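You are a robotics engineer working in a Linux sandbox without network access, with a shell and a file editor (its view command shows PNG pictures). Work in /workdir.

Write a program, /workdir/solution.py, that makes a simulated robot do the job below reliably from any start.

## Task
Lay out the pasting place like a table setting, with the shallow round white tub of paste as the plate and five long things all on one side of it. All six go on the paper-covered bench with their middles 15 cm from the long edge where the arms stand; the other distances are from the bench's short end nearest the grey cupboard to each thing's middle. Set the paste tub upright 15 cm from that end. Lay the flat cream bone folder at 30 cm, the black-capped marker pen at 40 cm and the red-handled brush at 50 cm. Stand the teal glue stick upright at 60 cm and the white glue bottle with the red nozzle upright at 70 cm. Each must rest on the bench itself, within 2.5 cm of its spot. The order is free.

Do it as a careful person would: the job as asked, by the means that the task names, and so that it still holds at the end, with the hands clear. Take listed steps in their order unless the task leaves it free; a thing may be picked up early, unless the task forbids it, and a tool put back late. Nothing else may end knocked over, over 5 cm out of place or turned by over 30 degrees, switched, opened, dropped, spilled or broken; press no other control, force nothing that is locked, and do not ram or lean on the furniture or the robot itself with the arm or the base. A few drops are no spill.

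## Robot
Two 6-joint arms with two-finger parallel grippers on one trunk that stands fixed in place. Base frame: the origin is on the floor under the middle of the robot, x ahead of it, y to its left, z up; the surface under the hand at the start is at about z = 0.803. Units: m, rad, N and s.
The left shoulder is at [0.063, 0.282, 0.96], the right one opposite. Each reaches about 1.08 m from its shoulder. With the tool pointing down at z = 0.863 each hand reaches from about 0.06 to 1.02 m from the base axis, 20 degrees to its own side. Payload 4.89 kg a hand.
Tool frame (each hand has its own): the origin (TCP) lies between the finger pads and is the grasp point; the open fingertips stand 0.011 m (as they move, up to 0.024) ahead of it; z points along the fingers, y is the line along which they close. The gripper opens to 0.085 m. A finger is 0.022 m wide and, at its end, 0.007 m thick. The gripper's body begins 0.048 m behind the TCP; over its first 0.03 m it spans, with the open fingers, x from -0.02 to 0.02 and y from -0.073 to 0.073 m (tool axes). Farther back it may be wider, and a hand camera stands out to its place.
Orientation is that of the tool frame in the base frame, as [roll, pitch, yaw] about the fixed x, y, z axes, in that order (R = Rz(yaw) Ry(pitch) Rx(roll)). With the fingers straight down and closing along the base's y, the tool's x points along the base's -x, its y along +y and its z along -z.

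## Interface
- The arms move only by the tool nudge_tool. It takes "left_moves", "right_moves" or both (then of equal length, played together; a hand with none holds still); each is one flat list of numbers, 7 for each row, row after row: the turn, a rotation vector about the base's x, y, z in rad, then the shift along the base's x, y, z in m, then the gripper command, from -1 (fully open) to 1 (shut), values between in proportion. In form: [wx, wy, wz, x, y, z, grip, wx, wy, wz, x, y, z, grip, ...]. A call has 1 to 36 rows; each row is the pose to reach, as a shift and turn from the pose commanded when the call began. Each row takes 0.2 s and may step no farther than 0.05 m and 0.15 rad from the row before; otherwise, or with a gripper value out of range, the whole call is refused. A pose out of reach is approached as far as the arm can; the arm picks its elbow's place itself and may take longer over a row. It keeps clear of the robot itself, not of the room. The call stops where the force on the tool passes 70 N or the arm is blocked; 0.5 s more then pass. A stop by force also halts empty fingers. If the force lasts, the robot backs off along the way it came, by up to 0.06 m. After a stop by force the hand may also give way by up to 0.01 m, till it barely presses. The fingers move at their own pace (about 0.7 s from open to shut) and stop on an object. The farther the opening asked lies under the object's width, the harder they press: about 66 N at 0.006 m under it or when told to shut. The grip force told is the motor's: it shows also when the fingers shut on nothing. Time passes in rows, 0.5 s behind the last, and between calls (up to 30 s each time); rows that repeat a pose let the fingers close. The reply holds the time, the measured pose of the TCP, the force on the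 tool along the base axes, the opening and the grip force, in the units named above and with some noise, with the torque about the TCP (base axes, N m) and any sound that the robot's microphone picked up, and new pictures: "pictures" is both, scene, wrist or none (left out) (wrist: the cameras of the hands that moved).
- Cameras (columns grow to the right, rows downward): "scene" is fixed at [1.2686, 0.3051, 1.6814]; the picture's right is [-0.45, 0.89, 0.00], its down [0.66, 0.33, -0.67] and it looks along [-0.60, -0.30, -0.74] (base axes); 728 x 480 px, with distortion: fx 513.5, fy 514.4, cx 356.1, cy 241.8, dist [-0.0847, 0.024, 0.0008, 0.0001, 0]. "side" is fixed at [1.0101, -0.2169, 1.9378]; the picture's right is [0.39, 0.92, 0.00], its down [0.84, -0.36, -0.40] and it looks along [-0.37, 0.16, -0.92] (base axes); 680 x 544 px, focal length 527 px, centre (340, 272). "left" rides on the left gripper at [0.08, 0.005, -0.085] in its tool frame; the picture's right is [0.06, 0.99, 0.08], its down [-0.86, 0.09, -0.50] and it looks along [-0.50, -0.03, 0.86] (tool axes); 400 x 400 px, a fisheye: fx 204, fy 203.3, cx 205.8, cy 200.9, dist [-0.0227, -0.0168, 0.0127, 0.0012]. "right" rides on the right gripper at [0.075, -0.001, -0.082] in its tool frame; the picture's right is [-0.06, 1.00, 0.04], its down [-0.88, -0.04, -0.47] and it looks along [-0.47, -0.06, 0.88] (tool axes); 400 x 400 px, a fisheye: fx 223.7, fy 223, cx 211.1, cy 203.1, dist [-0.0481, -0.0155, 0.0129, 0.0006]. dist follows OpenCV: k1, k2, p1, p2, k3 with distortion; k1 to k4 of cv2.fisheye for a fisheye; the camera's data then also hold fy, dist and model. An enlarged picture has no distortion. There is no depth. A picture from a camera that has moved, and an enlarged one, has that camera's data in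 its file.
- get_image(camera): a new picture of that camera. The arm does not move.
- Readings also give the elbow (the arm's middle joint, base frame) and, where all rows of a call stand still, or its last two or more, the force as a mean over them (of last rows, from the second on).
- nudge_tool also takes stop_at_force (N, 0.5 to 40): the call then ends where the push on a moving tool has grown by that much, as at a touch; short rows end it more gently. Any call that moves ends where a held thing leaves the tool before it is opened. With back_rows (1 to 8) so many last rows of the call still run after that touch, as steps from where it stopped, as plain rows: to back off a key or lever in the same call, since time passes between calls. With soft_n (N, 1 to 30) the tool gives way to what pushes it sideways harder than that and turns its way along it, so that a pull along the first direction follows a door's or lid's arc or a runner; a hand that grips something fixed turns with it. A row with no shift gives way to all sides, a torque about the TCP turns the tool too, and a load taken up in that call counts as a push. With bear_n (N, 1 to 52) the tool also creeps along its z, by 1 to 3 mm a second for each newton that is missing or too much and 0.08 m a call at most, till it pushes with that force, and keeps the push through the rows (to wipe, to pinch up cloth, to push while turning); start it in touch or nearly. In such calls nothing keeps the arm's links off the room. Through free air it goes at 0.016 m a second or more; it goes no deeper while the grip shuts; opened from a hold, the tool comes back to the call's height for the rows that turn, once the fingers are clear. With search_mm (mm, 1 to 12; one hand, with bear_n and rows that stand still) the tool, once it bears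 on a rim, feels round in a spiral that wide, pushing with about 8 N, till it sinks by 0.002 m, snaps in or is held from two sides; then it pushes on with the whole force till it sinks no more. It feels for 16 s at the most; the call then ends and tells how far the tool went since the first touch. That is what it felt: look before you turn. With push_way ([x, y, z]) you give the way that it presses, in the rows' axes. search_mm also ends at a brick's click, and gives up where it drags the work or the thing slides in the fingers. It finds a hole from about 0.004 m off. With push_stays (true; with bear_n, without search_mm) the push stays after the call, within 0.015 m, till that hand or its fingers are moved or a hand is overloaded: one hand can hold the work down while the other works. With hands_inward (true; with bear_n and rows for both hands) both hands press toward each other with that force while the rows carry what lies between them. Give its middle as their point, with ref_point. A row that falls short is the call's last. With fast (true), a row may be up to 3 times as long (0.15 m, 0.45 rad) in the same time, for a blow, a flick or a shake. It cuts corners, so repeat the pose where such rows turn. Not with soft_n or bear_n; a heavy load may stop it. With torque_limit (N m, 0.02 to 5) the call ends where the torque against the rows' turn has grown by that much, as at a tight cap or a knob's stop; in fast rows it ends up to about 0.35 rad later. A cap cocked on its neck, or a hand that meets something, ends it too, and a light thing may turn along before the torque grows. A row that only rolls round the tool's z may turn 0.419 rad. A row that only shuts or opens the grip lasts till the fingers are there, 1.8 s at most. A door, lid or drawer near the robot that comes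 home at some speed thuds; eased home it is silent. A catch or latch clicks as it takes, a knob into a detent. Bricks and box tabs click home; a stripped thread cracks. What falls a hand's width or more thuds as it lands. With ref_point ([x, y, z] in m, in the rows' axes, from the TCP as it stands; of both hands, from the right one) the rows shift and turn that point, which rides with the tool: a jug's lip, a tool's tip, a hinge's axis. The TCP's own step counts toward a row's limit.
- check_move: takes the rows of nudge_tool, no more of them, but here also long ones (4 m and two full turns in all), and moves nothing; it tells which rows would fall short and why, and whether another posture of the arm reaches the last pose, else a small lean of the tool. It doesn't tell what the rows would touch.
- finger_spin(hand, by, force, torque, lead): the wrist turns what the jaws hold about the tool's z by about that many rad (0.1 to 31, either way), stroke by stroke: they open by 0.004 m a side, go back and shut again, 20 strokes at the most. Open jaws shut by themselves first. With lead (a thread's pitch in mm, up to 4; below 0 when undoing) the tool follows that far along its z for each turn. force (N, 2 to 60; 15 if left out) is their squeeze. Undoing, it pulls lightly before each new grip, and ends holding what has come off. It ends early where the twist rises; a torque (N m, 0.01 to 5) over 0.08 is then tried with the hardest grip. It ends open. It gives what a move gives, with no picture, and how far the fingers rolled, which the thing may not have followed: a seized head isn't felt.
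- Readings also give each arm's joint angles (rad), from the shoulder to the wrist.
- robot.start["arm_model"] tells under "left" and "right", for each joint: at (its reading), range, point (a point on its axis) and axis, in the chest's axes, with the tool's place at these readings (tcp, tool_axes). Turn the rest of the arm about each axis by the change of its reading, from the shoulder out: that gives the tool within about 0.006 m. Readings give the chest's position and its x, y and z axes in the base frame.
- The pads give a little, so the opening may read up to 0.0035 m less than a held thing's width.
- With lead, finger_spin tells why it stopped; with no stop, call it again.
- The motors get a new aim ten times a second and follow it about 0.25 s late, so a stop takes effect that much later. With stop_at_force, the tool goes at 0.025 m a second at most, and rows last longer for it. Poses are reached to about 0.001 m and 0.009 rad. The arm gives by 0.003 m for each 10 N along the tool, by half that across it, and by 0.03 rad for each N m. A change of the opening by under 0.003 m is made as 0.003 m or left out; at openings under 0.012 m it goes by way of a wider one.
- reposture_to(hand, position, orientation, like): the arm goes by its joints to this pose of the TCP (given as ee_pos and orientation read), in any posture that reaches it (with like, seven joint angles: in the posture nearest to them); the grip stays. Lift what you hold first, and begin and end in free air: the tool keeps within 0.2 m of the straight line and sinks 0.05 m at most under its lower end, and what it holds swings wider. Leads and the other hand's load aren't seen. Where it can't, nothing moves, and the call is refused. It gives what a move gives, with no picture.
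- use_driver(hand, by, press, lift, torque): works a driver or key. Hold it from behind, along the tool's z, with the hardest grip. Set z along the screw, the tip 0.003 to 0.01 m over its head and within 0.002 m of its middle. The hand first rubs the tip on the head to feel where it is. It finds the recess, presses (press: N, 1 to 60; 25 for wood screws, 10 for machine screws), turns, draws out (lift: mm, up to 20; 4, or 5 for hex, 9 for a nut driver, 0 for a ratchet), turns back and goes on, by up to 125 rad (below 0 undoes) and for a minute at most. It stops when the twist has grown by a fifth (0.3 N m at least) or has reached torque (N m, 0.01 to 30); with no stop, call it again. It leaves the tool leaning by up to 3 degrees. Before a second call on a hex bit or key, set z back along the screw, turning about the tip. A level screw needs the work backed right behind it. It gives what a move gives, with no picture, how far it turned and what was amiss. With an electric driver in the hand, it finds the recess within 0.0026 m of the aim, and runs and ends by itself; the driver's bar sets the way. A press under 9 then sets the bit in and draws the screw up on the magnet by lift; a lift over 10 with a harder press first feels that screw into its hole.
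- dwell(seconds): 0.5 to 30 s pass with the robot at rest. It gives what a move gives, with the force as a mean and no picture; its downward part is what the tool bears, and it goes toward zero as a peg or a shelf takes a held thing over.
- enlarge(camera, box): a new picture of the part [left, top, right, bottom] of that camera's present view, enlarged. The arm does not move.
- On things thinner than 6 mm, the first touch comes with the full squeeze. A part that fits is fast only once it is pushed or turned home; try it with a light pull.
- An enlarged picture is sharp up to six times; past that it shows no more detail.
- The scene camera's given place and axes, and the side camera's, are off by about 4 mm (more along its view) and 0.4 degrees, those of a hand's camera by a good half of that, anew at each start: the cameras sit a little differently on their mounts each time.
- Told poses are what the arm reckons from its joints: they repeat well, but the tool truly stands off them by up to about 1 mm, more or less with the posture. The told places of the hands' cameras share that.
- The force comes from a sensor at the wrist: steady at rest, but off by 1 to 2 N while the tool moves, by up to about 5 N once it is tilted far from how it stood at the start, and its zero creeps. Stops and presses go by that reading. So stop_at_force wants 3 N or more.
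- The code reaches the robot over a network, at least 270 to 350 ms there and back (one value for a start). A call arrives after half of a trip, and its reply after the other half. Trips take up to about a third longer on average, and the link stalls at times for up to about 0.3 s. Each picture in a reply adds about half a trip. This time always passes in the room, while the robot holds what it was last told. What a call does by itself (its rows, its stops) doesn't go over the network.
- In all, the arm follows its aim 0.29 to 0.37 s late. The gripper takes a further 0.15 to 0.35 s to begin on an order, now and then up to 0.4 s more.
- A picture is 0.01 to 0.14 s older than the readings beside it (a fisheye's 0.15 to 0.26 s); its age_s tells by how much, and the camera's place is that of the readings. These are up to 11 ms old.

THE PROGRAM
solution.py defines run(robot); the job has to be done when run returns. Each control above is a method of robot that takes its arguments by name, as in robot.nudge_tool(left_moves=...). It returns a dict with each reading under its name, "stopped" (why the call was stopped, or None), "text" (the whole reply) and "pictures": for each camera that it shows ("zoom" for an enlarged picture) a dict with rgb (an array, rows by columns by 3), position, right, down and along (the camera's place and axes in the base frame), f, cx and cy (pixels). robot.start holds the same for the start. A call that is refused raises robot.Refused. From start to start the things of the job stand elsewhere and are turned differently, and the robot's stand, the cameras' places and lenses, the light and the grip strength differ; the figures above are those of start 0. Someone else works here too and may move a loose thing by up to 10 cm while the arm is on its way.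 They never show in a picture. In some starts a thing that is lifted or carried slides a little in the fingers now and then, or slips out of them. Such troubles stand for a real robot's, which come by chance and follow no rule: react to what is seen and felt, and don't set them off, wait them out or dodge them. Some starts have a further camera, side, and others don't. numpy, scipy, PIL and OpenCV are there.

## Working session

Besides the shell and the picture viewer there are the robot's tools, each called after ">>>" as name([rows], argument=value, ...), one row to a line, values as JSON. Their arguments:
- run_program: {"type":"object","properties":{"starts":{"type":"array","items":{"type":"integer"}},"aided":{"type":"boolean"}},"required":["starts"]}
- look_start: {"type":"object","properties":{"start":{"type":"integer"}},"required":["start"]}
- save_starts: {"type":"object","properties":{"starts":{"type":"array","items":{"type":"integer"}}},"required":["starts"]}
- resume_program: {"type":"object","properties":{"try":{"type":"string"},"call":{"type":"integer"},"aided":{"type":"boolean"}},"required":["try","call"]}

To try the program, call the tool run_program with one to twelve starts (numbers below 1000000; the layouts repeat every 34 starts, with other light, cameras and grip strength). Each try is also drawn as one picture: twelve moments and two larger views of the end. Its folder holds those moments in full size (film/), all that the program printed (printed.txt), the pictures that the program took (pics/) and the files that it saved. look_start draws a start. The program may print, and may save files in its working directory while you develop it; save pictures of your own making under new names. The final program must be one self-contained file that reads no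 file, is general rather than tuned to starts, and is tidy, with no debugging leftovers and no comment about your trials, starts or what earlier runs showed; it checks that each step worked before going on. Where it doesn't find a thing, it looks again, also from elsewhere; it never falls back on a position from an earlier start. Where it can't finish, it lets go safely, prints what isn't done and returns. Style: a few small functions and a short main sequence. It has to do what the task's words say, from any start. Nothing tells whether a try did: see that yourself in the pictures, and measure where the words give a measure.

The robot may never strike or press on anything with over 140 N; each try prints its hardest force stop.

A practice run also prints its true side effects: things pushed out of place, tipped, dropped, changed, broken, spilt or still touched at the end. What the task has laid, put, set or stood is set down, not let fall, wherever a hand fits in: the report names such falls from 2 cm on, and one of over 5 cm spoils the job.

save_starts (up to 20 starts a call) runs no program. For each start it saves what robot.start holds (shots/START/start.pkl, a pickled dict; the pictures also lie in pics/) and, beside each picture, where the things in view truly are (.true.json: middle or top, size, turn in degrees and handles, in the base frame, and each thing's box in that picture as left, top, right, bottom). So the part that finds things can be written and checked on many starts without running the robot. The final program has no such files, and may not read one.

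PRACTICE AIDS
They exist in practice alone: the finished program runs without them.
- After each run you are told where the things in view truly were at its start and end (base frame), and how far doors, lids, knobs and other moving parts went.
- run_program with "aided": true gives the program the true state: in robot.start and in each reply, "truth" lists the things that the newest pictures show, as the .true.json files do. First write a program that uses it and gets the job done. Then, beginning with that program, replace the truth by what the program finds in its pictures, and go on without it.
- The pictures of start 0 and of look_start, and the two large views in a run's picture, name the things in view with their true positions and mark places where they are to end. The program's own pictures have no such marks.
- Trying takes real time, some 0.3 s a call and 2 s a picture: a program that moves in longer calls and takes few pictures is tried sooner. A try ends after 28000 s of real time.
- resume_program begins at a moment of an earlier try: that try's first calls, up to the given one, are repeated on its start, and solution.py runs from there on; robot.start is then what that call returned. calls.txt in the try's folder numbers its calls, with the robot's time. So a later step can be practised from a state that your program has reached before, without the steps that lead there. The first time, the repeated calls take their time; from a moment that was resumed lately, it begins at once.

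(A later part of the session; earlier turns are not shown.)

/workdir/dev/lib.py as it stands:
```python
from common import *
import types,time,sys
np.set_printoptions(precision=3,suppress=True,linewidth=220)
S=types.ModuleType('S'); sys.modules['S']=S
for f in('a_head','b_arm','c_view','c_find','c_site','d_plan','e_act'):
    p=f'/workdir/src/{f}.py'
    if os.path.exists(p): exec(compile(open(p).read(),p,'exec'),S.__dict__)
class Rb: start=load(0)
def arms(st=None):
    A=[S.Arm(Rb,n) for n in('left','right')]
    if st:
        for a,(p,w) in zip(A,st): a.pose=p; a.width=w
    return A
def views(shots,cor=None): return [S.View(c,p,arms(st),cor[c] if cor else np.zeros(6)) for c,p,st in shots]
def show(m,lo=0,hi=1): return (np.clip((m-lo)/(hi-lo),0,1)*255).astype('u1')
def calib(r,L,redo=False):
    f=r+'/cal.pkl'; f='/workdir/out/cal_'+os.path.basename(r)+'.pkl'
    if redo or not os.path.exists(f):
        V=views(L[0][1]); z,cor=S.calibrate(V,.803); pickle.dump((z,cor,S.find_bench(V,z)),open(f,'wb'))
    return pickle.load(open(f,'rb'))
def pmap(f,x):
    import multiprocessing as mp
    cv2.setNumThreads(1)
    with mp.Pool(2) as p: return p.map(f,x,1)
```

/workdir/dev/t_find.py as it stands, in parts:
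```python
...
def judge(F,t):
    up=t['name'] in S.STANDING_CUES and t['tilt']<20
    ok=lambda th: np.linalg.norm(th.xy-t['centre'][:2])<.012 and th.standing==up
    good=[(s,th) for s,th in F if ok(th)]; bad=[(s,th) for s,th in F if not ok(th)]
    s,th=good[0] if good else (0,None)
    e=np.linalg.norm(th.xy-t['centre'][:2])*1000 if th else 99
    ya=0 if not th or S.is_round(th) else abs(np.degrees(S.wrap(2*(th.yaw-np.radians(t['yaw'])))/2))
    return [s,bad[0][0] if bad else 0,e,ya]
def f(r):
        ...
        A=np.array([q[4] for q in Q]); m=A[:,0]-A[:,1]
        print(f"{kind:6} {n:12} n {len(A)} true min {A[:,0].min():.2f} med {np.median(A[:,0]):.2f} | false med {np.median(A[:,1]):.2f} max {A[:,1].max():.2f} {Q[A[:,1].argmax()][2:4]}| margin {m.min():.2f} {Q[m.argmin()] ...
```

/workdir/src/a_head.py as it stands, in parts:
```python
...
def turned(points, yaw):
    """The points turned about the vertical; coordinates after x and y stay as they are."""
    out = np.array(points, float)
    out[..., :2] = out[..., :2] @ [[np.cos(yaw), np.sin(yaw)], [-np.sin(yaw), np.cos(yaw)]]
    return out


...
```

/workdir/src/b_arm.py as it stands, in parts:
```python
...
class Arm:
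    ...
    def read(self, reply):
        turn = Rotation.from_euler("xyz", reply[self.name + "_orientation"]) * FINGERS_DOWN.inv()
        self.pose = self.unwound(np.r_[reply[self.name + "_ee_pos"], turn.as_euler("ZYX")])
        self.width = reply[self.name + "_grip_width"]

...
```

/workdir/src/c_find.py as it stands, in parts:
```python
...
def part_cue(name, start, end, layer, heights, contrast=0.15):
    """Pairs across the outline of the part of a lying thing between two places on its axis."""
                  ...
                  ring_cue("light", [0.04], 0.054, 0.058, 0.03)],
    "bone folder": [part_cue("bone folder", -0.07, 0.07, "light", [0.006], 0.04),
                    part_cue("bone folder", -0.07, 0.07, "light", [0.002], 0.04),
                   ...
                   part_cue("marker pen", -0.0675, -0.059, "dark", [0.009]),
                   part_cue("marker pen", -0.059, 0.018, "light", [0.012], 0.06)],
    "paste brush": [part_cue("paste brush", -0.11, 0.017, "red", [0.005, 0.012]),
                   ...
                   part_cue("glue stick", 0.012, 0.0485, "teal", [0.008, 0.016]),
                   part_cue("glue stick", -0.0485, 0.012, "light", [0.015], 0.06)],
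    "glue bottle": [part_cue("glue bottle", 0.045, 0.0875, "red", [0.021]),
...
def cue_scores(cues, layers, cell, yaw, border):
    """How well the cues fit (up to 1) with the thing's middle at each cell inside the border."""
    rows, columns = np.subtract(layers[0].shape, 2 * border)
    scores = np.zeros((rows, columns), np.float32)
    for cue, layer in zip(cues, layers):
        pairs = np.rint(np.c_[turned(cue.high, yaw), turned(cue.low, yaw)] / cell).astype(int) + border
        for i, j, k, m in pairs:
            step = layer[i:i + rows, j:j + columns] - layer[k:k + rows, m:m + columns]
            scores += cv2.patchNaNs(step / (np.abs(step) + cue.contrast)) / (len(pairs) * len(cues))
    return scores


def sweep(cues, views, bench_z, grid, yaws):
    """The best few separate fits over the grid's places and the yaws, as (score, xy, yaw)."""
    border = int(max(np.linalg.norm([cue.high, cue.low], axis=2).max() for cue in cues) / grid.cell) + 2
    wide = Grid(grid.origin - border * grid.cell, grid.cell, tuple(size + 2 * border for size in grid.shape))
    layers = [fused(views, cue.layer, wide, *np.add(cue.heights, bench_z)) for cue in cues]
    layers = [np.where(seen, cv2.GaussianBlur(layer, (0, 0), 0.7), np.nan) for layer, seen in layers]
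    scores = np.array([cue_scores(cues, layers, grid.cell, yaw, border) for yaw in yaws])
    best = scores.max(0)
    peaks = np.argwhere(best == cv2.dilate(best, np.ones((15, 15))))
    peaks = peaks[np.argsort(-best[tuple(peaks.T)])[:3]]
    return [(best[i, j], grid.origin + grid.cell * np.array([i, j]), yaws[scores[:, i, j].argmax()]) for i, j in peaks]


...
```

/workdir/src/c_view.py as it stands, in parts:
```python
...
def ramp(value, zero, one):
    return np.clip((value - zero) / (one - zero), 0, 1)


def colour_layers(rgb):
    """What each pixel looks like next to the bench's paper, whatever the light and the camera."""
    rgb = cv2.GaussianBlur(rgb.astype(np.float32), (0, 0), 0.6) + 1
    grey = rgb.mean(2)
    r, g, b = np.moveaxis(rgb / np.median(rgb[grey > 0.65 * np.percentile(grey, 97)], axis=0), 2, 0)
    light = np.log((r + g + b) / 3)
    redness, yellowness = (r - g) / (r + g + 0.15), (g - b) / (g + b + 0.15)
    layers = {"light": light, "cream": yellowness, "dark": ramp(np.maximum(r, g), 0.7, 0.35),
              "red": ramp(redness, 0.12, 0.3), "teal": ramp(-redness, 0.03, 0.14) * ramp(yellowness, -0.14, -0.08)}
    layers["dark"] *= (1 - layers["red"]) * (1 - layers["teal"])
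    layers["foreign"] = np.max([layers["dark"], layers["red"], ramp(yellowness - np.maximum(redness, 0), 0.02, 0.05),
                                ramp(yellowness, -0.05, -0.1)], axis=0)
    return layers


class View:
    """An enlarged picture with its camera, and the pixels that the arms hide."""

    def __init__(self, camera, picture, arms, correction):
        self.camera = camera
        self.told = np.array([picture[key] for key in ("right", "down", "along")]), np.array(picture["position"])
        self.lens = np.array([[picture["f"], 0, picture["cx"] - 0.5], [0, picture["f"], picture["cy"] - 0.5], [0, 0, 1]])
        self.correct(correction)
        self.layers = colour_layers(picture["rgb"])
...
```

```bash
cd /workdir/src; python3 - <<'E'
s=open('c_view.py').read()
a=s.index('    layers = {"light": light'); b=s.index('class View:')
s=s[:a]+'''    red = ramp(redness, 0.13, 0.33)
    blue = ramp(yellowness, -0.1, -0.16)
    teal = ramp(redness, -0.06, -0.18) * (1 - blue)
    dark = ramp(np.maximum(r, g), 0.68, 0.35) * (1 - red) * (1 - teal)
    vivid = np.max([red, blue, ramp(yellowness, 0.042, 0.08)], axis=0)
    return {"light": light, "red": red, "teal": teal, "dark": dark,
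            "pale": np.maximum(light - vivid, -0.9),
            "cream": np.maximum(0.04 - np.abs(yellowness - 0.04) - 0.1 * dark, -0.02),
            "foreign": np.max([dark, red, blue, ramp(yellowness - np.maximum(redness, 0), 0.026, 0.046)], axis=0)}


'''+s[b:]
open('c_view.py','w').write(s)
s=open('c_find.py').read()
s=s.replace('''part_cue("bone folder", -0.07, 0.07, "light"''','''part_cue("bone folder", -0.07, 0.07, "pale"''').replace('0.018, "light"','0.018, "pale"').replace('0.012, "light"','0.012, "pale"')
a=s.index('    scores = np.zeros((rows, columns), np.float32)'); b=s.index('def sweep')
s=s[:a]+'''    product = 1
    for cue, layer in zip(cues, layers):
        total = 0
        for i, j, k, m in np.rint(np.c_[turned(cue.high, yaw), turned(cue.low, yaw)] / cell).astype(int) + border:
            step = layer[i:i + rows, j:j + columns] - layer[k:k + rows, m:m + columns]
            total += cv2.patchNaNs(step / (np.abs(step) + cue.contrast))
        product *= np.maximum(total / len(cue.high), 0.05)
    return cv2.GaussianBlur(product ** (1 / len(cues)), (0, 0), 0.0008 / cell)


'''+s[b:]
open('c_find.py','w').write(s)
E
cd ../dev; sed -i 's/return \[s,bad\[0\]\[0\] if bad else 0,e,ya\]/return [s,bad[0][0] if bad else 0,e,ya,*(S.turned(th.xy-t["centre"][:2],-th.yaw)*1000 if th else (0,0))]/; s/t {A\[:,4\].mean():.1f}/bias {A[:,4:6].mean(0).round(1)} sd {A[:,4:6].std(0).round(1)}/' t_find.py; export OPENBLAS_NUM_THREADS=1; time python3 t_find.py sl
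```

```text
survey paste tub    n 26 true min 0.63 med 0.73 | false med 0.25 max 0.27 ('007_start27', 0)| margin 0.36 ('007_start33', 0) | err 2.1 3.5 yaw 0 bias [-0.3 -2. ] sd [0.6 0.6]
survey bone folder  n 26 true min 0.54 med 0.70 | false med 0.52 max 0.67 ('007_start19', 15)| margin 0.01 ('007_start19', 0) | err 1.1 3.4 yaw 1 bias [-0.6  0.1] sd [0.9 0.7]
survey marker pen   n 26 true min 0.77 med 0.80 | false med 0.45 max 0.50 ('007_start33', 0)| margin 0.29 ('007_start33', 0) | err 1.6 2.8 yaw 1 bias [-0.8  1.1] sd [0.7 0.6]
survey paste brush  n 26 true min 0.75 med 0.79 | false med 0.26 max 0.41 ('007_start27', 0)| margin 0.36 ('007_start30', 0) | err 2.3 3.2 yaw 1 bias [-2.1 -0.2] sd [0.5 0.6]
survey glue stick   n 26 true min 0.78 med 0.83 | false med 0.55 max 0.62 ('007_start33', 0)| margin 0.19 ('007_start19', 0) | err 1.1 2.2 yaw 0 bias [ 0.4 -0. ] sd [0.8 0.9]
survey glue bottle  n 26 true min 0.83 med 0.85 | false med 0.62 max 0.65 ('007_start24', 15)| margin 0.20 ('007_start24', 15) | err 0.7 1.4 yaw 0 bias [ 0.  -0.1] sd [0.5 0.7]
look   paste tub    n 28 true min 0.35 med 0.52 | false med 0.21 max 0.25 ('007_start19', 1)| margin 0.14 ('007_start19', 2) | err 1.8 3.4 yaw 0 bias [-0.5 -2. ] sd [0.4 0.6]
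look   bone folder  n 28 true min 0.62 med 0.75 | false med 0.36 max 0.49 ('/007_start0', 8)| margin 0.13 ('/007_start0', 8) | err 1.0 2.8 yaw 1 bias [-0.4  0.4] sd [0.9 0.6]
look   marker pen   n 28 true min 0.69 med 0.77 | false med 0.42 max 0.46 ('/006_start3', 7)| margin 0.30 ('007_start32', 7) | err 2.7 5.1 yaw 1 bias [-1.5  1.2] sd [2.3 0.6]
look   paste brush  n 28 true min 0.73 med 0.80 | false med 0.23 max 0.41 ('007_start30', 5)| margin 0.37 ('007_start30', 5) | err 2.3 3.4 yaw 1 bias [-2.2  0.1] sd [0.5 0.5]
look   glue stick   n 27 true min 0.77 med 0.83 | false med 0.44 max 0.49 ('007_start30', 9)| margin 0.27 ('007_start30', 9) | err 1.8 2.6 yaw 0 bias [1.2 0.1] sd [0.9 0.8]
look   glue bottle  n 28 true min 0.83 med 0.85 | false med 0.54 max 0.65 ('007_start19', 12)| margin 0.18 ('007_start19', 12) | err 0.9 2.0 yaw 0 bias [0.6 0. ] sd [0.7 0.7]
real	2m27.948s
user	4m27.024s
sys	0m5.800s
```

```bash
cd /workdir/src; wc -l *.py; cat a_head.py b_arm.py
```

```text
   93 a_head.py
  138 b_arm.py
   84 c_find.py
   53 c_truth.py
  159 c_view.py
  148 d_plan.py
   72 e_act.py
   27 z_trace.py
  774 total
"""Lays out the pasting place: tub, bone folder, pen, brush, glue stick and glue bottle in a row.

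The hands survey the bench; then each thing is looked at from close, gripped, carried low,
set down by touch and measured again. A tool pose is [x, y, z, yaw, pitch, roll], the angles
counted from fingers straight down and closing along y. Units are m, rad and N.
"""
import itertools
from collections import namedtuple

import cv2
import numpy as np
from scipy.optimize import least_squares
from scipy.spatial import cKDTree
from scipy.spatial.transform import Rotation

FROM_EDGE = 0.15
FROM_END = {"paste tub": 0.15, "bone folder": 0.30, "marker pen": 0.40,
            "paste brush": 0.50, "glue stick": 0.60, "glue bottle": 0.70}
TOLERANCE = 0.012            # a thing farther than this from its spot is laid again
ROUGH_BENCH_Z = 0.803        # only the first guess of the height measurement
OPEN = 0.085
TOUCH = 4.0
MOST_ROUNDS = 60

# outline: (place along the long axis, half width); height: as it lies.
Shape = namedtuple("Shape", "outline height")
SHAPES = {
    "paste tub": Shape([(-0.055 * np.cos(a), 0.055 * np.sin(a)) for a in np.linspace(0, np.pi, 13)], 0.04),
    "bone folder": Shape([(-0.07, 0.01), (0.05, 0.011), (0.07, 0.004)], 0.006),
    "marker pen": Shape([(-0.0675, 0.009), (0.0675, 0.01)], 0.018),
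    "paste brush": Shape([(-0.11, 0.009), (-0.08, 0.015), (-0.03, 0.01), (0.017, 0.025), (0.11, 0.026)], 0.017),
    "glue stick": Shape([(-0.0485, 0.0125), (0.0485, 0.0125)], 0.025),
    "glue bottle": Shape([(-0.0875, 0.033), (0.02, 0.033), (0.045, 0.014), (0.06, 0.014), (0.0875, 0.003)], 0.042),
}

# point: where the pads meet the thing, from the bench under its middle; bite: how far the
# fingertips go past that point; roll: the slant of the gripped wall.
Grip = namedtuple("Grip", "point width bite roll", defaults=[0.0])
LYING_GRIPS = {
    "paste tub": [Grip((0, s * 0.0535, 0.036), 0.005, 0.007, -s * 0.15) for s in (1, -1)],
    "bone folder": [Grip((x, 0, 0.003), 0.021, 0.003) for x in (0, -0.02, 0.02, -0.04, 0.04)],
    "marker pen": [Grip((x, 0, 0.009), 0.017, 0.009) for x in (0, -0.02, 0.035, -0.04)],
    "paste brush": [Grip((-0.033, 0, 0.008), 0.022, 0.008), Grip((0.036, 0, 0.008), 0.051, 0.008),
                    Grip((-0.076, 0, 0.008), 0.03, 0.008)],
    "glue stick": [Grip((x, 0, 0.012), 0.024, 0.011) for x in (0.01, 0.025)],
    "glue bottle": [Grip((0.0, 0, 0.021), 0.065, 0.011)],
}
STANDING_GRIPS = {
    "glue stick": [Grip((0, 0, 0.07), 0.024, 0.016), Grip((0, 0, 0.084), 0.024, 0.011)],
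    "glue bottle": [Grip((0, 0, 0.141), 0.028, 0.009)],
}

Thing = namedtuple("Thing", "name xy yaw standing")
Bench = namedtuple("Bench", "corner inward along z")
Plan = namedtuple("Plan", "cost arm thing goal grip opening pick place")


class Trouble(Exception):
    """A step did not go as planned."""


def wrap(angle):
    return (angle + np.pi) % (2 * np.pi) - np.pi


def turned(points, yaw):
    """The points turned about the vertical; coordinates after x and y stay as they are."""
    out = np.array(points, float)
    out[..., :2] = out[..., :2] @ [[np.cos(yaw), np.sin(yaw)], [-np.sin(yaw), np.cos(yaw)]]
    return out


def lattice(*ranges):
    return np.stack(np.meshgrid(*ranges, indexing="ij"), -1).reshape(-1, len(ranges))


def is_round(thing):
    return thing.standing or thing.name == "paste tub"


def body(thing, bench_z):
    """Points that fill the thing."""
    outline, height = SHAPES[thing.name]
    places, halves = np.transpose(outline)
    s, a, b = lattice(np.linspace(places[0], places[-1], 31), np.linspace(-1, 1, 13), [0.4, 1]).T
    half = np.interp(s, places, halves)
    if thing.standing:
        points = np.c_[half * b * np.cos(a * np.pi), half * b * np.sin(a * np.pi), s - places[0]]
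    else:
        points = np.c_[s, half * a, height * b]
    return turned(points, thing.yaw) + [*thing.xy, bench_z]


# ---------------------------------------------------------------- the arms

FINGERS_DOWN = Rotation.from_euler("y", np.pi)


def tool_axes(poses):
    return Rotation.from_euler("ZYX", poses[..., 3:]) * FINGERS_DOWN


def backed_off(pose, distance):
    """The pose drawn back along the fingers."""
    return pose - distance * np.r_[tool_axes(pose).apply([0, 0, 1]), 0, 0, 0]


def at_height(pose, z):
    return np.r_[pose[:2], z, pose[3:]]


def steps(poses, step):
    """Poses at most one step apart on straight lines through the given ones, without the first."""
    out = []
    for a, b in zip(poses, poses[1:]):
        count = max(np.linalg.norm((b - a)[:3]) / step, np.abs(b - a)[3:].sum() / 0.14)
        out.extend(np.linspace(a, b, int(count) + 2)[1:])
    return np.array(out)


def tip_reach(opening):
    """How far the fingertips stand ahead of the TCP."""
    return np.sqrt(0.057 ** 2 - (opening / 2 - 0.005) ** 2) - 0.032


def hand_balls(opening):
    """Balls (x, y, z, radius) in the tool frame that cover the fingers, the gripper and its camera."""
    y, tip = opening / 2, tip_reach(opening)
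    half = [(x, y + 0.0035, tip - 0.0035, 0.0035) for x in (-0.008, 0, 0.008)]
    half += [(x, y + 0.007, tip - back, 0.007) for x in (-0.004, 0.004) for back in (0.012, 0.022, 0.032)]
    half += [(0, y + 0.016, tip - 0.056, 0.018), (0, y / 2 + 0.034, tip - 0.076, 0.018),
             (0, 0.05, tip - 0.095, 0.018), (0, 0.018, -0.07, 0.022), (0, 0.02, -0.095, 0.025)]
    rest = [(0.08, 0, -0.098, 0.024), (-0.044, 0, -0.1, 0.025)] + [(0, 0, -z, 0.042) for z in (0.13, 0.165, 0.2)]
    return np.vstack([half, np.multiply(half, [1, -1, 1, 1]), rest])


class Arm:
    """One arm: what it can reach, the room it takes, and its moves."""

    UPPER, FORE, OFFSET, WRIST, HAND = 0.425, 0.392, 0.134, 0.1, 0.242

    def __init__(self, robot, name):
        self.robot, self.name = robot, name
        self.base = np.add(robot.start["arm_model"][name]["point"][0], robot.start["chest position"])
        self.side = np.sign(self.base[1])
        self.read(robot.start)

    def read(self, reply):
        turn = Rotation.from_euler("xyz", reply[self.name + "_orientation"]) * FINGERS_DOWN.inv()
        self.pose = self.unwound(np.r_[reply[self.name + "_ee_pos"], turn.as_euler("ZYX")])
        self.width = reply[self.name + "_grip_width"]

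    def heading(self, points):
        """The direction of the arm's plane when the wrist is at these points."""
        x, y = (points[..., :2] - self.base[:2]).T
        return np.arctan2(y, x) + self.side * np.arcsin(np.minimum(self.OFFSET / np.hypot(x, y), 1))

    def unwound(self, pose):
        """The same pose with its yaw in the range of the last joint."""
        heading = self.heading(backed_off(pose, self.HAND))
        return np.r_[pose[:3], heading + wrap(pose[3] - heading), pose[4:]]

    def joints(self, poses):
        """For each pose, the corners of the arm from wrist to shoulder, and whether it is in reach."""
        axes = tool_axes(poses).as_matrix()
        wrist = poses[:, :3] - self.HAND * axes[:, :, 2]
        heading = self.heading(wrist)
        across = np.c_[-np.sin(heading), np.cos(heading), 0 * heading]
        outward = np.cross(axes[:, :, 2], across)
        outward /= np.linalg.norm(outward, axis=1, keepdims=True)
        aside = self.side * self.OFFSET * across
        span = wrist - self.WRIST * outward + aside - self.base
        length = np.linalg.norm(span, axis=1, keepdims=True)
        cosine = np.clip((length ** 2 + self.UPPER ** 2 - self.FORE ** 2) / (2 * length * self.UPPER), -1, 1)
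        elbow = self.base + self.UPPER / length * (cosine * span + np.sqrt(1 - cosine ** 2) * np.cross(span, across))
        corners = [wrist, self.base + span - aside, self.base + span, elbow, elbow - aside, self.base - aside]
        in_reach = (length[:, 0] < self.UPPER + self.FORE - 0.012) & (length[:, 0] > 0.2)
        in_reach &= ((axes[:, :, 0] * outward).sum(1) < 0.96) & (np.abs(poses[:, 3] - heading) < 2.85)
        return corners, in_reach

    def balls(self, poses, opening):
        """Centres (pose, ball, xyz) and radii of balls that cover hand and arm."""
        hand = hand_balls(opening)
        centres = poses[:, None, :3] + np.einsum("nij,kj->nki", tool_axes(poses).as_matrix(), hand[:, :3])
        corners, _ = self.joints(poses)
        links = [np.linspace(a, b, n, axis=1) for a, b, n in zip(corners, corners[1:], (3, 3, 9, 3, 9))]
        return np.concatenate([centres, *links], 1), np.r_[hand[:, 3], [0.052] * 15, [0.07] * 12]

    def move(self, poses, opening, step=0.045, feel=False):
        """Goes through the poses. With feel it ends at a touch, and tells whether there was one."""
        rows = steps([self.pose, *poses], step)
        options = {"stop_at_force": TOUCH} if feel else {}
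        for part in np.array_split(rows, len(rows) // 22 + 1):
            turns = (tool_axes(part) * tool_axes(self.pose).inv()).as_rotvec()
            grip = np.full(len(part), np.clip(1 - 2 * opening / OPEN, -1, 1))
            options[self.name + "_moves"] = np.c_[turns, part[:, :3] - self.pose[:3], grip].ravel().tolist()
            reply = self.robot.nudge_tool(**options)
            self.read(reply)
            if reply["stopped"] and feel:
                return True
            if reply["stopped"] or np.linalg.norm((self.pose - part[-1])[:3]) > 0.01:
                raise Trouble(f"the {self.name} hand did not arrive ({reply['stopped'] or 'out of reach'})")
        return False

    def set_fingers(self, opening):
        self.move([self.pose, self.pose], opening)

    def raised(self, pose, z):
        """The pose at that height or above, drawn toward the shoulder as far as reach demands."""
        tries = np.tile(at_height(pose, max(z, pose[2])), (30, 1))
        tries[:, :2] += np.linspace(0, 0.3, 30)[:, None] * (self.base[:2] - pose[:2])
        return tries[np.argmax(self.joints(tries)[1])]

    def travel(self, pose):
        """Takes the empty hand to the pose, over everything on the bench."""
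        way = [self.raised(end, ROUGH_BENCH_Z + 0.26) for end in (self.pose, pose)]
        self.move([pose] if self.is_near(pose) else [*way, pose], OPEN)

    def is_near(self, pose):
        return np.linalg.norm((pose - self.pose)[:3]) < 0.02 and np.abs(pose - self.pose)[3:].max() < 0.2

    def mirrored(self, pose):
        """A pose of the left hand, for this one."""
        return np.multiply(pose, [1, self.side, 1, self.side, 1, self.side])

    def park(self):
        rest = self.mirrored([0.33, 0.55, 1.15, 0.5, 0, 0])
        if not self.is_near(rest):
            self.travel(rest)
```

```bash
cd /workdir/src; cat c_view.py c_find.py
```

```text
# ---------------------------------------------------------------- pictures

def ramp(value, zero, one):
    return np.clip((value - zero) / (one - zero), 0, 1)


def colour_layers(rgb):
    """What each pixel looks like next to the bench's paper, whatever the light and the camera."""
    rgb = cv2.GaussianBlur(rgb.astype(np.float32), (0, 0), 0.6) + 1
    grey = rgb.mean(2)
    r, g, b = np.moveaxis(rgb / np.median(rgb[grey > 0.65 * np.percentile(grey, 97)], axis=0), 2, 0)
    light = np.log((r + g + b) / 3)
    redness, yellowness = (r - g) / (r + g + 0.15), (g - b) / (g + b + 0.15)
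    red = ramp(redness, 0.13, 0.33)
    blue = ramp(yellowness, -0.1, -0.16)
    teal = ramp(redness, -0.06, -0.18) * (1 - blue)
    dark = ramp(np.maximum(r, g), 0.68, 0.35) * (1 - red) * (1 - teal)
    vivid = np.max([red, blue, ramp(yellowness, 0.042, 0.08)], axis=0)
    return {"light": light, "red": red, "teal": teal, "dark": dark,
            "pale": np.maximum(light - vivid, -0.9),
            "cream": np.maximum(0.04 - np.abs(yellowness - 0.04) - 0.1 * dark, -0.02),
            "foreign": np.max([dark, red, blue, ramp(yellowness - np.maximum(redness, 0), 0.026, 0.046)], axis=0)}


class View:
    """An enlarged picture with its camera, and the pixels that the arms hide."""

    def __init__(self, camera, picture, arms, correction):
        self.camera = camera
        self.told = np.array([picture[key] for key in ("right", "down", "along")]), np.array(picture["position"])
        self.lens = np.array([[picture["f"], 0, picture["cx"] - 0.5], [0, picture["f"], picture["cy"] - 0.5], [0, 0, 1]])
        self.correct(correction)
        self.layers = colour_layers(picture["rgb"])
        height, width = picture["rgb"].shape[:2]
        clear = np.pad(np.ones((height - 2, width - 2), np.uint8), 1)
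        rays = self.rays(lattice(range(height), range(width))[:, ::-1]).reshape(height, width, 3)
        lengths = np.linalg.norm(rays, axis=2)
        directions = (rays / lengths[..., None]).astype(np.float32)
        for arm in arms:
            centres, radii = arm.balls(arm.pose[None], arm.width)
            for centre, radius in zip(centres[0] - self.position, 1.1 * radii + 0.002):
                if np.linalg.norm(centre) > radius + 0.02:
                    clear[directions @ centre.astype(np.float32) > np.sqrt(centre @ centre - radius ** 2)] = 0
        fall = np.maximum(-rays[..., 2], 0)
        detail = picture["f"] * fall ** 1.5 / (self.position[2] - ROUGH_BENCH_Z)
        fade = ramp(cv2.distanceTransform(clear, cv2.DIST_L2, 3), 1, 25)
        self.weight = (fade * (detail / 1000) * (fall / lengths) ** 3).astype(np.float32)

    def correct(self, correction):
        """Turns and shifts the camera on its mount."""
        axes, position = self.told
        self.axes = Rotation.from_rotvec(correction[:3]).as_matrix() @ axes
        self.position = position + correction[3:] @ axes

    def rays(self, pixels):
        return np.c_[pixels, np.ones(len(pixels))] @ np.linalg.inv(self.lens).T @ self.axes

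    def on_plane(self, pixels, z):
        rays = self.rays(pixels)
        return self.position[:2] + rays[:, :2] * (z - self.position[2]) / rays[:, 2:]

    def pixels(self, xy, z):
        points = (np.c_[xy, np.full(len(xy), z)] - self.position) @ (self.lens @ self.axes).T
        return points[:, :2] / points[:, 2:]

    def from_above(self, image, grid, z):
        """The image laid on the level plane at z; rows run along x and columns along y."""
        plane = np.c_[[0, grid.cell, 0], [grid.cell, 0, 0], [*grid.origin, z] - self.position]
        matrix = self.lens @ self.axes @ plane
        rows, columns = np.ogrid[:grid.shape[0], :grid.shape[1]]
        ahead = matrix[2, 0] * columns + matrix[2, 1] * rows + matrix[2, 2] > 0
        return ahead * cv2.warpPerspective(image, matrix, grid.shape[::-1], flags=cv2.INTER_LINEAR | cv2.WARP_INVERSE_MAP)


Grid = namedtuple("Grid", "origin cell shape")


def grid_round(centre, half, cell):
    half = np.broadcast_to(half, 2)
    return Grid(centre - half, cell, tuple(int(round(2 * h / cell)) + 1 for h in half))


def work_area(cell):
    """A grid over all that the hands can reach in front of the robot."""
    return grid_round(np.array([0.7, 0.0]), (0.5, 0.8), cell)


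def fused(views, layer, grid, *heights):
    """The layer from above, averaged over the views, and where it is seen at all.

    With two heights only what shows at both is kept: the cross-section of an upright body."""
    total, weights = 0, 0
    for view in views:
        weight = np.min([view.from_above(view.weight, grid, z) for z in heights], axis=0)
        total += weight * np.min([view.from_above(view.layers[layer], grid, z) for z in heights], axis=0)
        weights += weight
    return total / (weights + 1e-6), weights > 0.005


def paper_matches(a, b, z):
    """Pixels of the same stains of the paper in two views."""
    grid, half, search = work_area(0.002), 14, 12
    textures, usable = [], True
    for view in (a, b):
        light = view.from_above(view.layers["light"], grid, z)
        textures.append(cv2.GaussianBlur(light, (0, 0), 1) - cv2.GaussianBlur(light, (0, 0), 4))
        usable &= view.from_above(view.weight * (view.layers["foreign"] < 0.9), grid, z) > 0.01
    usable = cv2.erode(usable.astype(np.uint8), np.ones((2 * half + 7,) * 2), borderValue=0)
    cells, reach = [], half + search
    for i, j in lattice(*[range(reach, size - reach, half) for size in grid.shape]):
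        if usable[i, j]:
            fit = cv2.matchTemplate(textures[1][i - reach:i + reach, j - reach:j + reach],
                                    textures[0][i - half:i + half, j - half:j + half], cv2.TM_CCOEFF_NORMED)
            if fit.max() > 0.7:
                peak = cv2.moments(np.maximum(fit - fit.max() + 0.15, 0))
                cells.append([i, j, i - search + peak["m01"] / peak["m00"], j - search + peak["m10"] / peak["m00"]])
    places = grid.origin + grid.cell * np.reshape(cells, (-1, 2, 2))
    return a.pixels(places[:, 0], z), b.pixels(places[:, 1], z)


def calibrate(views, z):
    """The bench's height and the cameras' corrections that make the views agree on the paper."""
    cameras = sorted({view.camera for view in views})
    matches = [(a, b, *paper_matches(a, b, z)) for a, b in itertools.combinations(views, 2)]
    spread = np.array([0.005] * 3 + [0.003] * 3)

    def adopt(values):
        corrections = dict(zip(cameras, values[1:].reshape(-1, 6) * spread))
        for view in views:
            view.correct(corrections[view.camera])
        return z + 0.01 * values[0], corrections

    def misfit(values):
        height, _ = adopt(values)
        gaps = [a.on_plane(in_a, height) - b.on_plane(in_b, height) for a, b, in_a, in_b in matches]
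        return np.r_[np.vstack(gaps).ravel() / 0.001, 0.5 * values]

    return adopt(least_squares(misfit, np.zeros(1 + 6 * len(cameras)), loss="soft_l1", max_nfev=40).x)


def find_bench(views, z):
    """The long edge in front of the robot and the short end within its reach, the cupboard's."""
    grid = work_area(0.002)
    light, seen = fused(views, "light", grid, z)
    slope = np.stack(np.gradient(np.clip(light, -1.2, -0.35)), -1)
    edge = (np.linalg.norm(slope, axis=2) > 0.03) & (cv2.erode(seen.astype(np.uint8), np.ones((5, 5))) > 0)
    places, slope = grid.origin + grid.cell * np.argwhere(edge), slope[edge]

    def strongest_step(normal):
        votes, limits = np.histogram(places @ normal, np.arange(-1, 1, 0.001), weights=slope @ normal)
        votes = np.convolve(votes, np.hanning(9), "same")
        return votes.max(), normal, limits[votes.argmax()] + 0.0005

    steps_found = [strongest_step(turned([1, 0], yaw)) for yaw in np.arange(-0.35, 0.35, 0.002)]
    _, inward, to_edge = max(steps_found, key=lambda step: step[0])
    _, along, to_end = strongest_step(turned(inward, -np.pi / 2))
    return Bench(to_edge * inward + to_end * along, inward, along, z)


# ---------------------------------------------------------------- finding things

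# A cue is a set of point pairs round a thing's middle: the layer, taken at these heights
# over the bench, is higher at `high` than at `low`, by `contrast` or more.
Cue = namedtuple("Cue", "layer heights high low contrast")


def ring_cue(layer, heights, high_radius, low_radius, contrast=0.15):
    circle = np.array([turned([1, 0], angle) for angle in np.arange(24) * np.pi / 12])
    return Cue(layer, heights, high_radius * circle, low_radius * circle, contrast)


def part_cue(name, start, end, layer, heights, contrast=0.15):
    """Pairs across the outline of the part of a lying thing between two places on its axis."""
    places = np.linspace(start, end, min(15, int((end - start) / 0.006) + 2))
    halves = np.interp(places, *np.transpose(SHAPES[name].outline))
    points = [(s, side * half, 0, side) for s, half in zip(places[1:-1], halves[1:-1]) for side in (1, -1)]
    points += [(places[i], across * halves[i], way, 0) for i, way in ((0, -1), (-1, 1)) for across in (-0.5, 0, 0.5)]
    edge, normal = np.hsplit(np.array(points), 2)
    return Cue(layer, heights, edge - 0.003 * normal, edge + 0.002 * normal, contrast)


LYING_CUES = {
    "paste tub": [ring_cue("light", [0.026], 0.034, 0.05, 0.06), ring_cue("light", [0.04], 0.054, 0.0505, 0.03),
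                  ring_cue("light", [0.04], 0.054, 0.058, 0.03)],
    "bone folder": [part_cue("bone folder", -0.07, 0.07, "pale", [0.006], 0.04),
                    part_cue("bone folder", -0.07, 0.07, "pale", [0.002], 0.04),
                    part_cue("bone folder", -0.07, 0.07, "cream", [0.005], 0.008)],
    "marker pen": [part_cue("marker pen", 0.018, 0.0675, "dark", [0.009]),
                   part_cue("marker pen", -0.0675, -0.059, "dark", [0.009]),
                   part_cue("marker pen", -0.059, 0.018, "pale", [0.012], 0.06)],
    "paste brush": [part_cue("paste brush", -0.11, 0.017, "red", [0.005, 0.012]),
                    part_cue("paste brush", 0.054, 0.11, "dark", [0.004, 0.013])],
    "glue stick": [part_cue("glue stick", 0.012, 0.0485, "teal", [0.012]),
                   part_cue("glue stick", 0.012, 0.0485, "teal", [0.008, 0.016]),
                   part_cue("glue stick", -0.0485, 0.012, "pale", [0.015], 0.06)],
    "glue bottle": [part_cue("glue bottle", 0.045, 0.0875, "red", [0.021]),
                    part_cue("glue bottle", 0.045, 0.0875, "red", [0.018, 0.024])],
}
STANDING_CUES = {
    "glue stick": [ring_cue("teal", [0.062, 0.094], 0.009, 0.015)],
    "glue bottle": [ring_cue("red", [0.134, 0.148], 0.011, 0.017)],
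}


def cue_scores(cues, layers, cell, yaw, border):
    """How well the cues fit (up to 1) with the thing's middle at each cell inside the border."""
    rows, columns = np.subtract(layers[0].shape, 2 * border)
    product = 1
    for cue, layer in zip(cues, layers):
        total = 0
        for i, j, k, m in np.rint(np.c_[turned(cue.high, yaw), turned(cue.low, yaw)] / cell).astype(int) + border:
            step = layer[i:i + rows, j:j + columns] - layer[k:k + rows, m:m + columns]
            total += cv2.patchNaNs(step / (np.abs(step) + cue.contrast))
        product *= np.maximum(total / len(cue.high), 0.05)
    return cv2.GaussianBlur(product ** (1 / len(cues)), (0, 0), 0.0008 / cell)


def sweep(cues, views, bench_z, grid, yaws):
    """The best few separate fits over the grid's places and the yaws, as (score, xy, yaw)."""
    border = int(max(np.linalg.norm([cue.high, cue.low], axis=2).max() for cue in cues) / grid.cell) + 2
    wide = Grid(grid.origin - border * grid.cell, grid.cell, tuple(size + 2 * border for size in grid.shape))
    layers = [fused(views, cue.layer, wide, *np.add(cue.heights, bench_z)) for cue in cues]
    layers = [np.where(seen, cv2.GaussianBlur(layer, (0, 0), 0.7), np.nan) for layer, seen in layers]
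    scores = np.array([cue_scores(cues, layers, grid.cell, yaw, border) for yaw in yaws])
    best = scores.max(0)
    peaks = np.argwhere(best == cv2.dilate(best, np.ones((15, 15))))
    peaks = peaks[np.argsort(-best[tuple(peaks.T)])[:3]]
    return [(best[i, j], grid.origin + grid.cell * np.array([i, j]), yaws[scores[:, i, j].argmax()]) for i, j in peaks]


def sightings(name, views, bench_z, grid):
    """Places on the grid where the thing may stand or lie, as (score, thing), the likeliest first."""
    found = []
    for standing, cues in enumerate([LYING_CUES[name], STANDING_CUES.get(name)]):
        if cues:
            is_long = not is_round(Thing(name, None, 0, standing))
            coarse, fine = (np.radians(range(0, 360, 4)), np.radians(range(-4, 5))) if is_long else np.zeros((2, 1))
            for _, xy, yaw in sweep(cues, views, bench_z, grid, coarse):
                score, xy, yaw = sweep(cues, views, bench_z, grid_round(xy, 0.008, 0.0008), yaw + fine)[0]
                found.append((score, Thing(name, xy, yaw, bool(standing))))
    return sorted(found, key=lambda sighting: -sighting[0])
```

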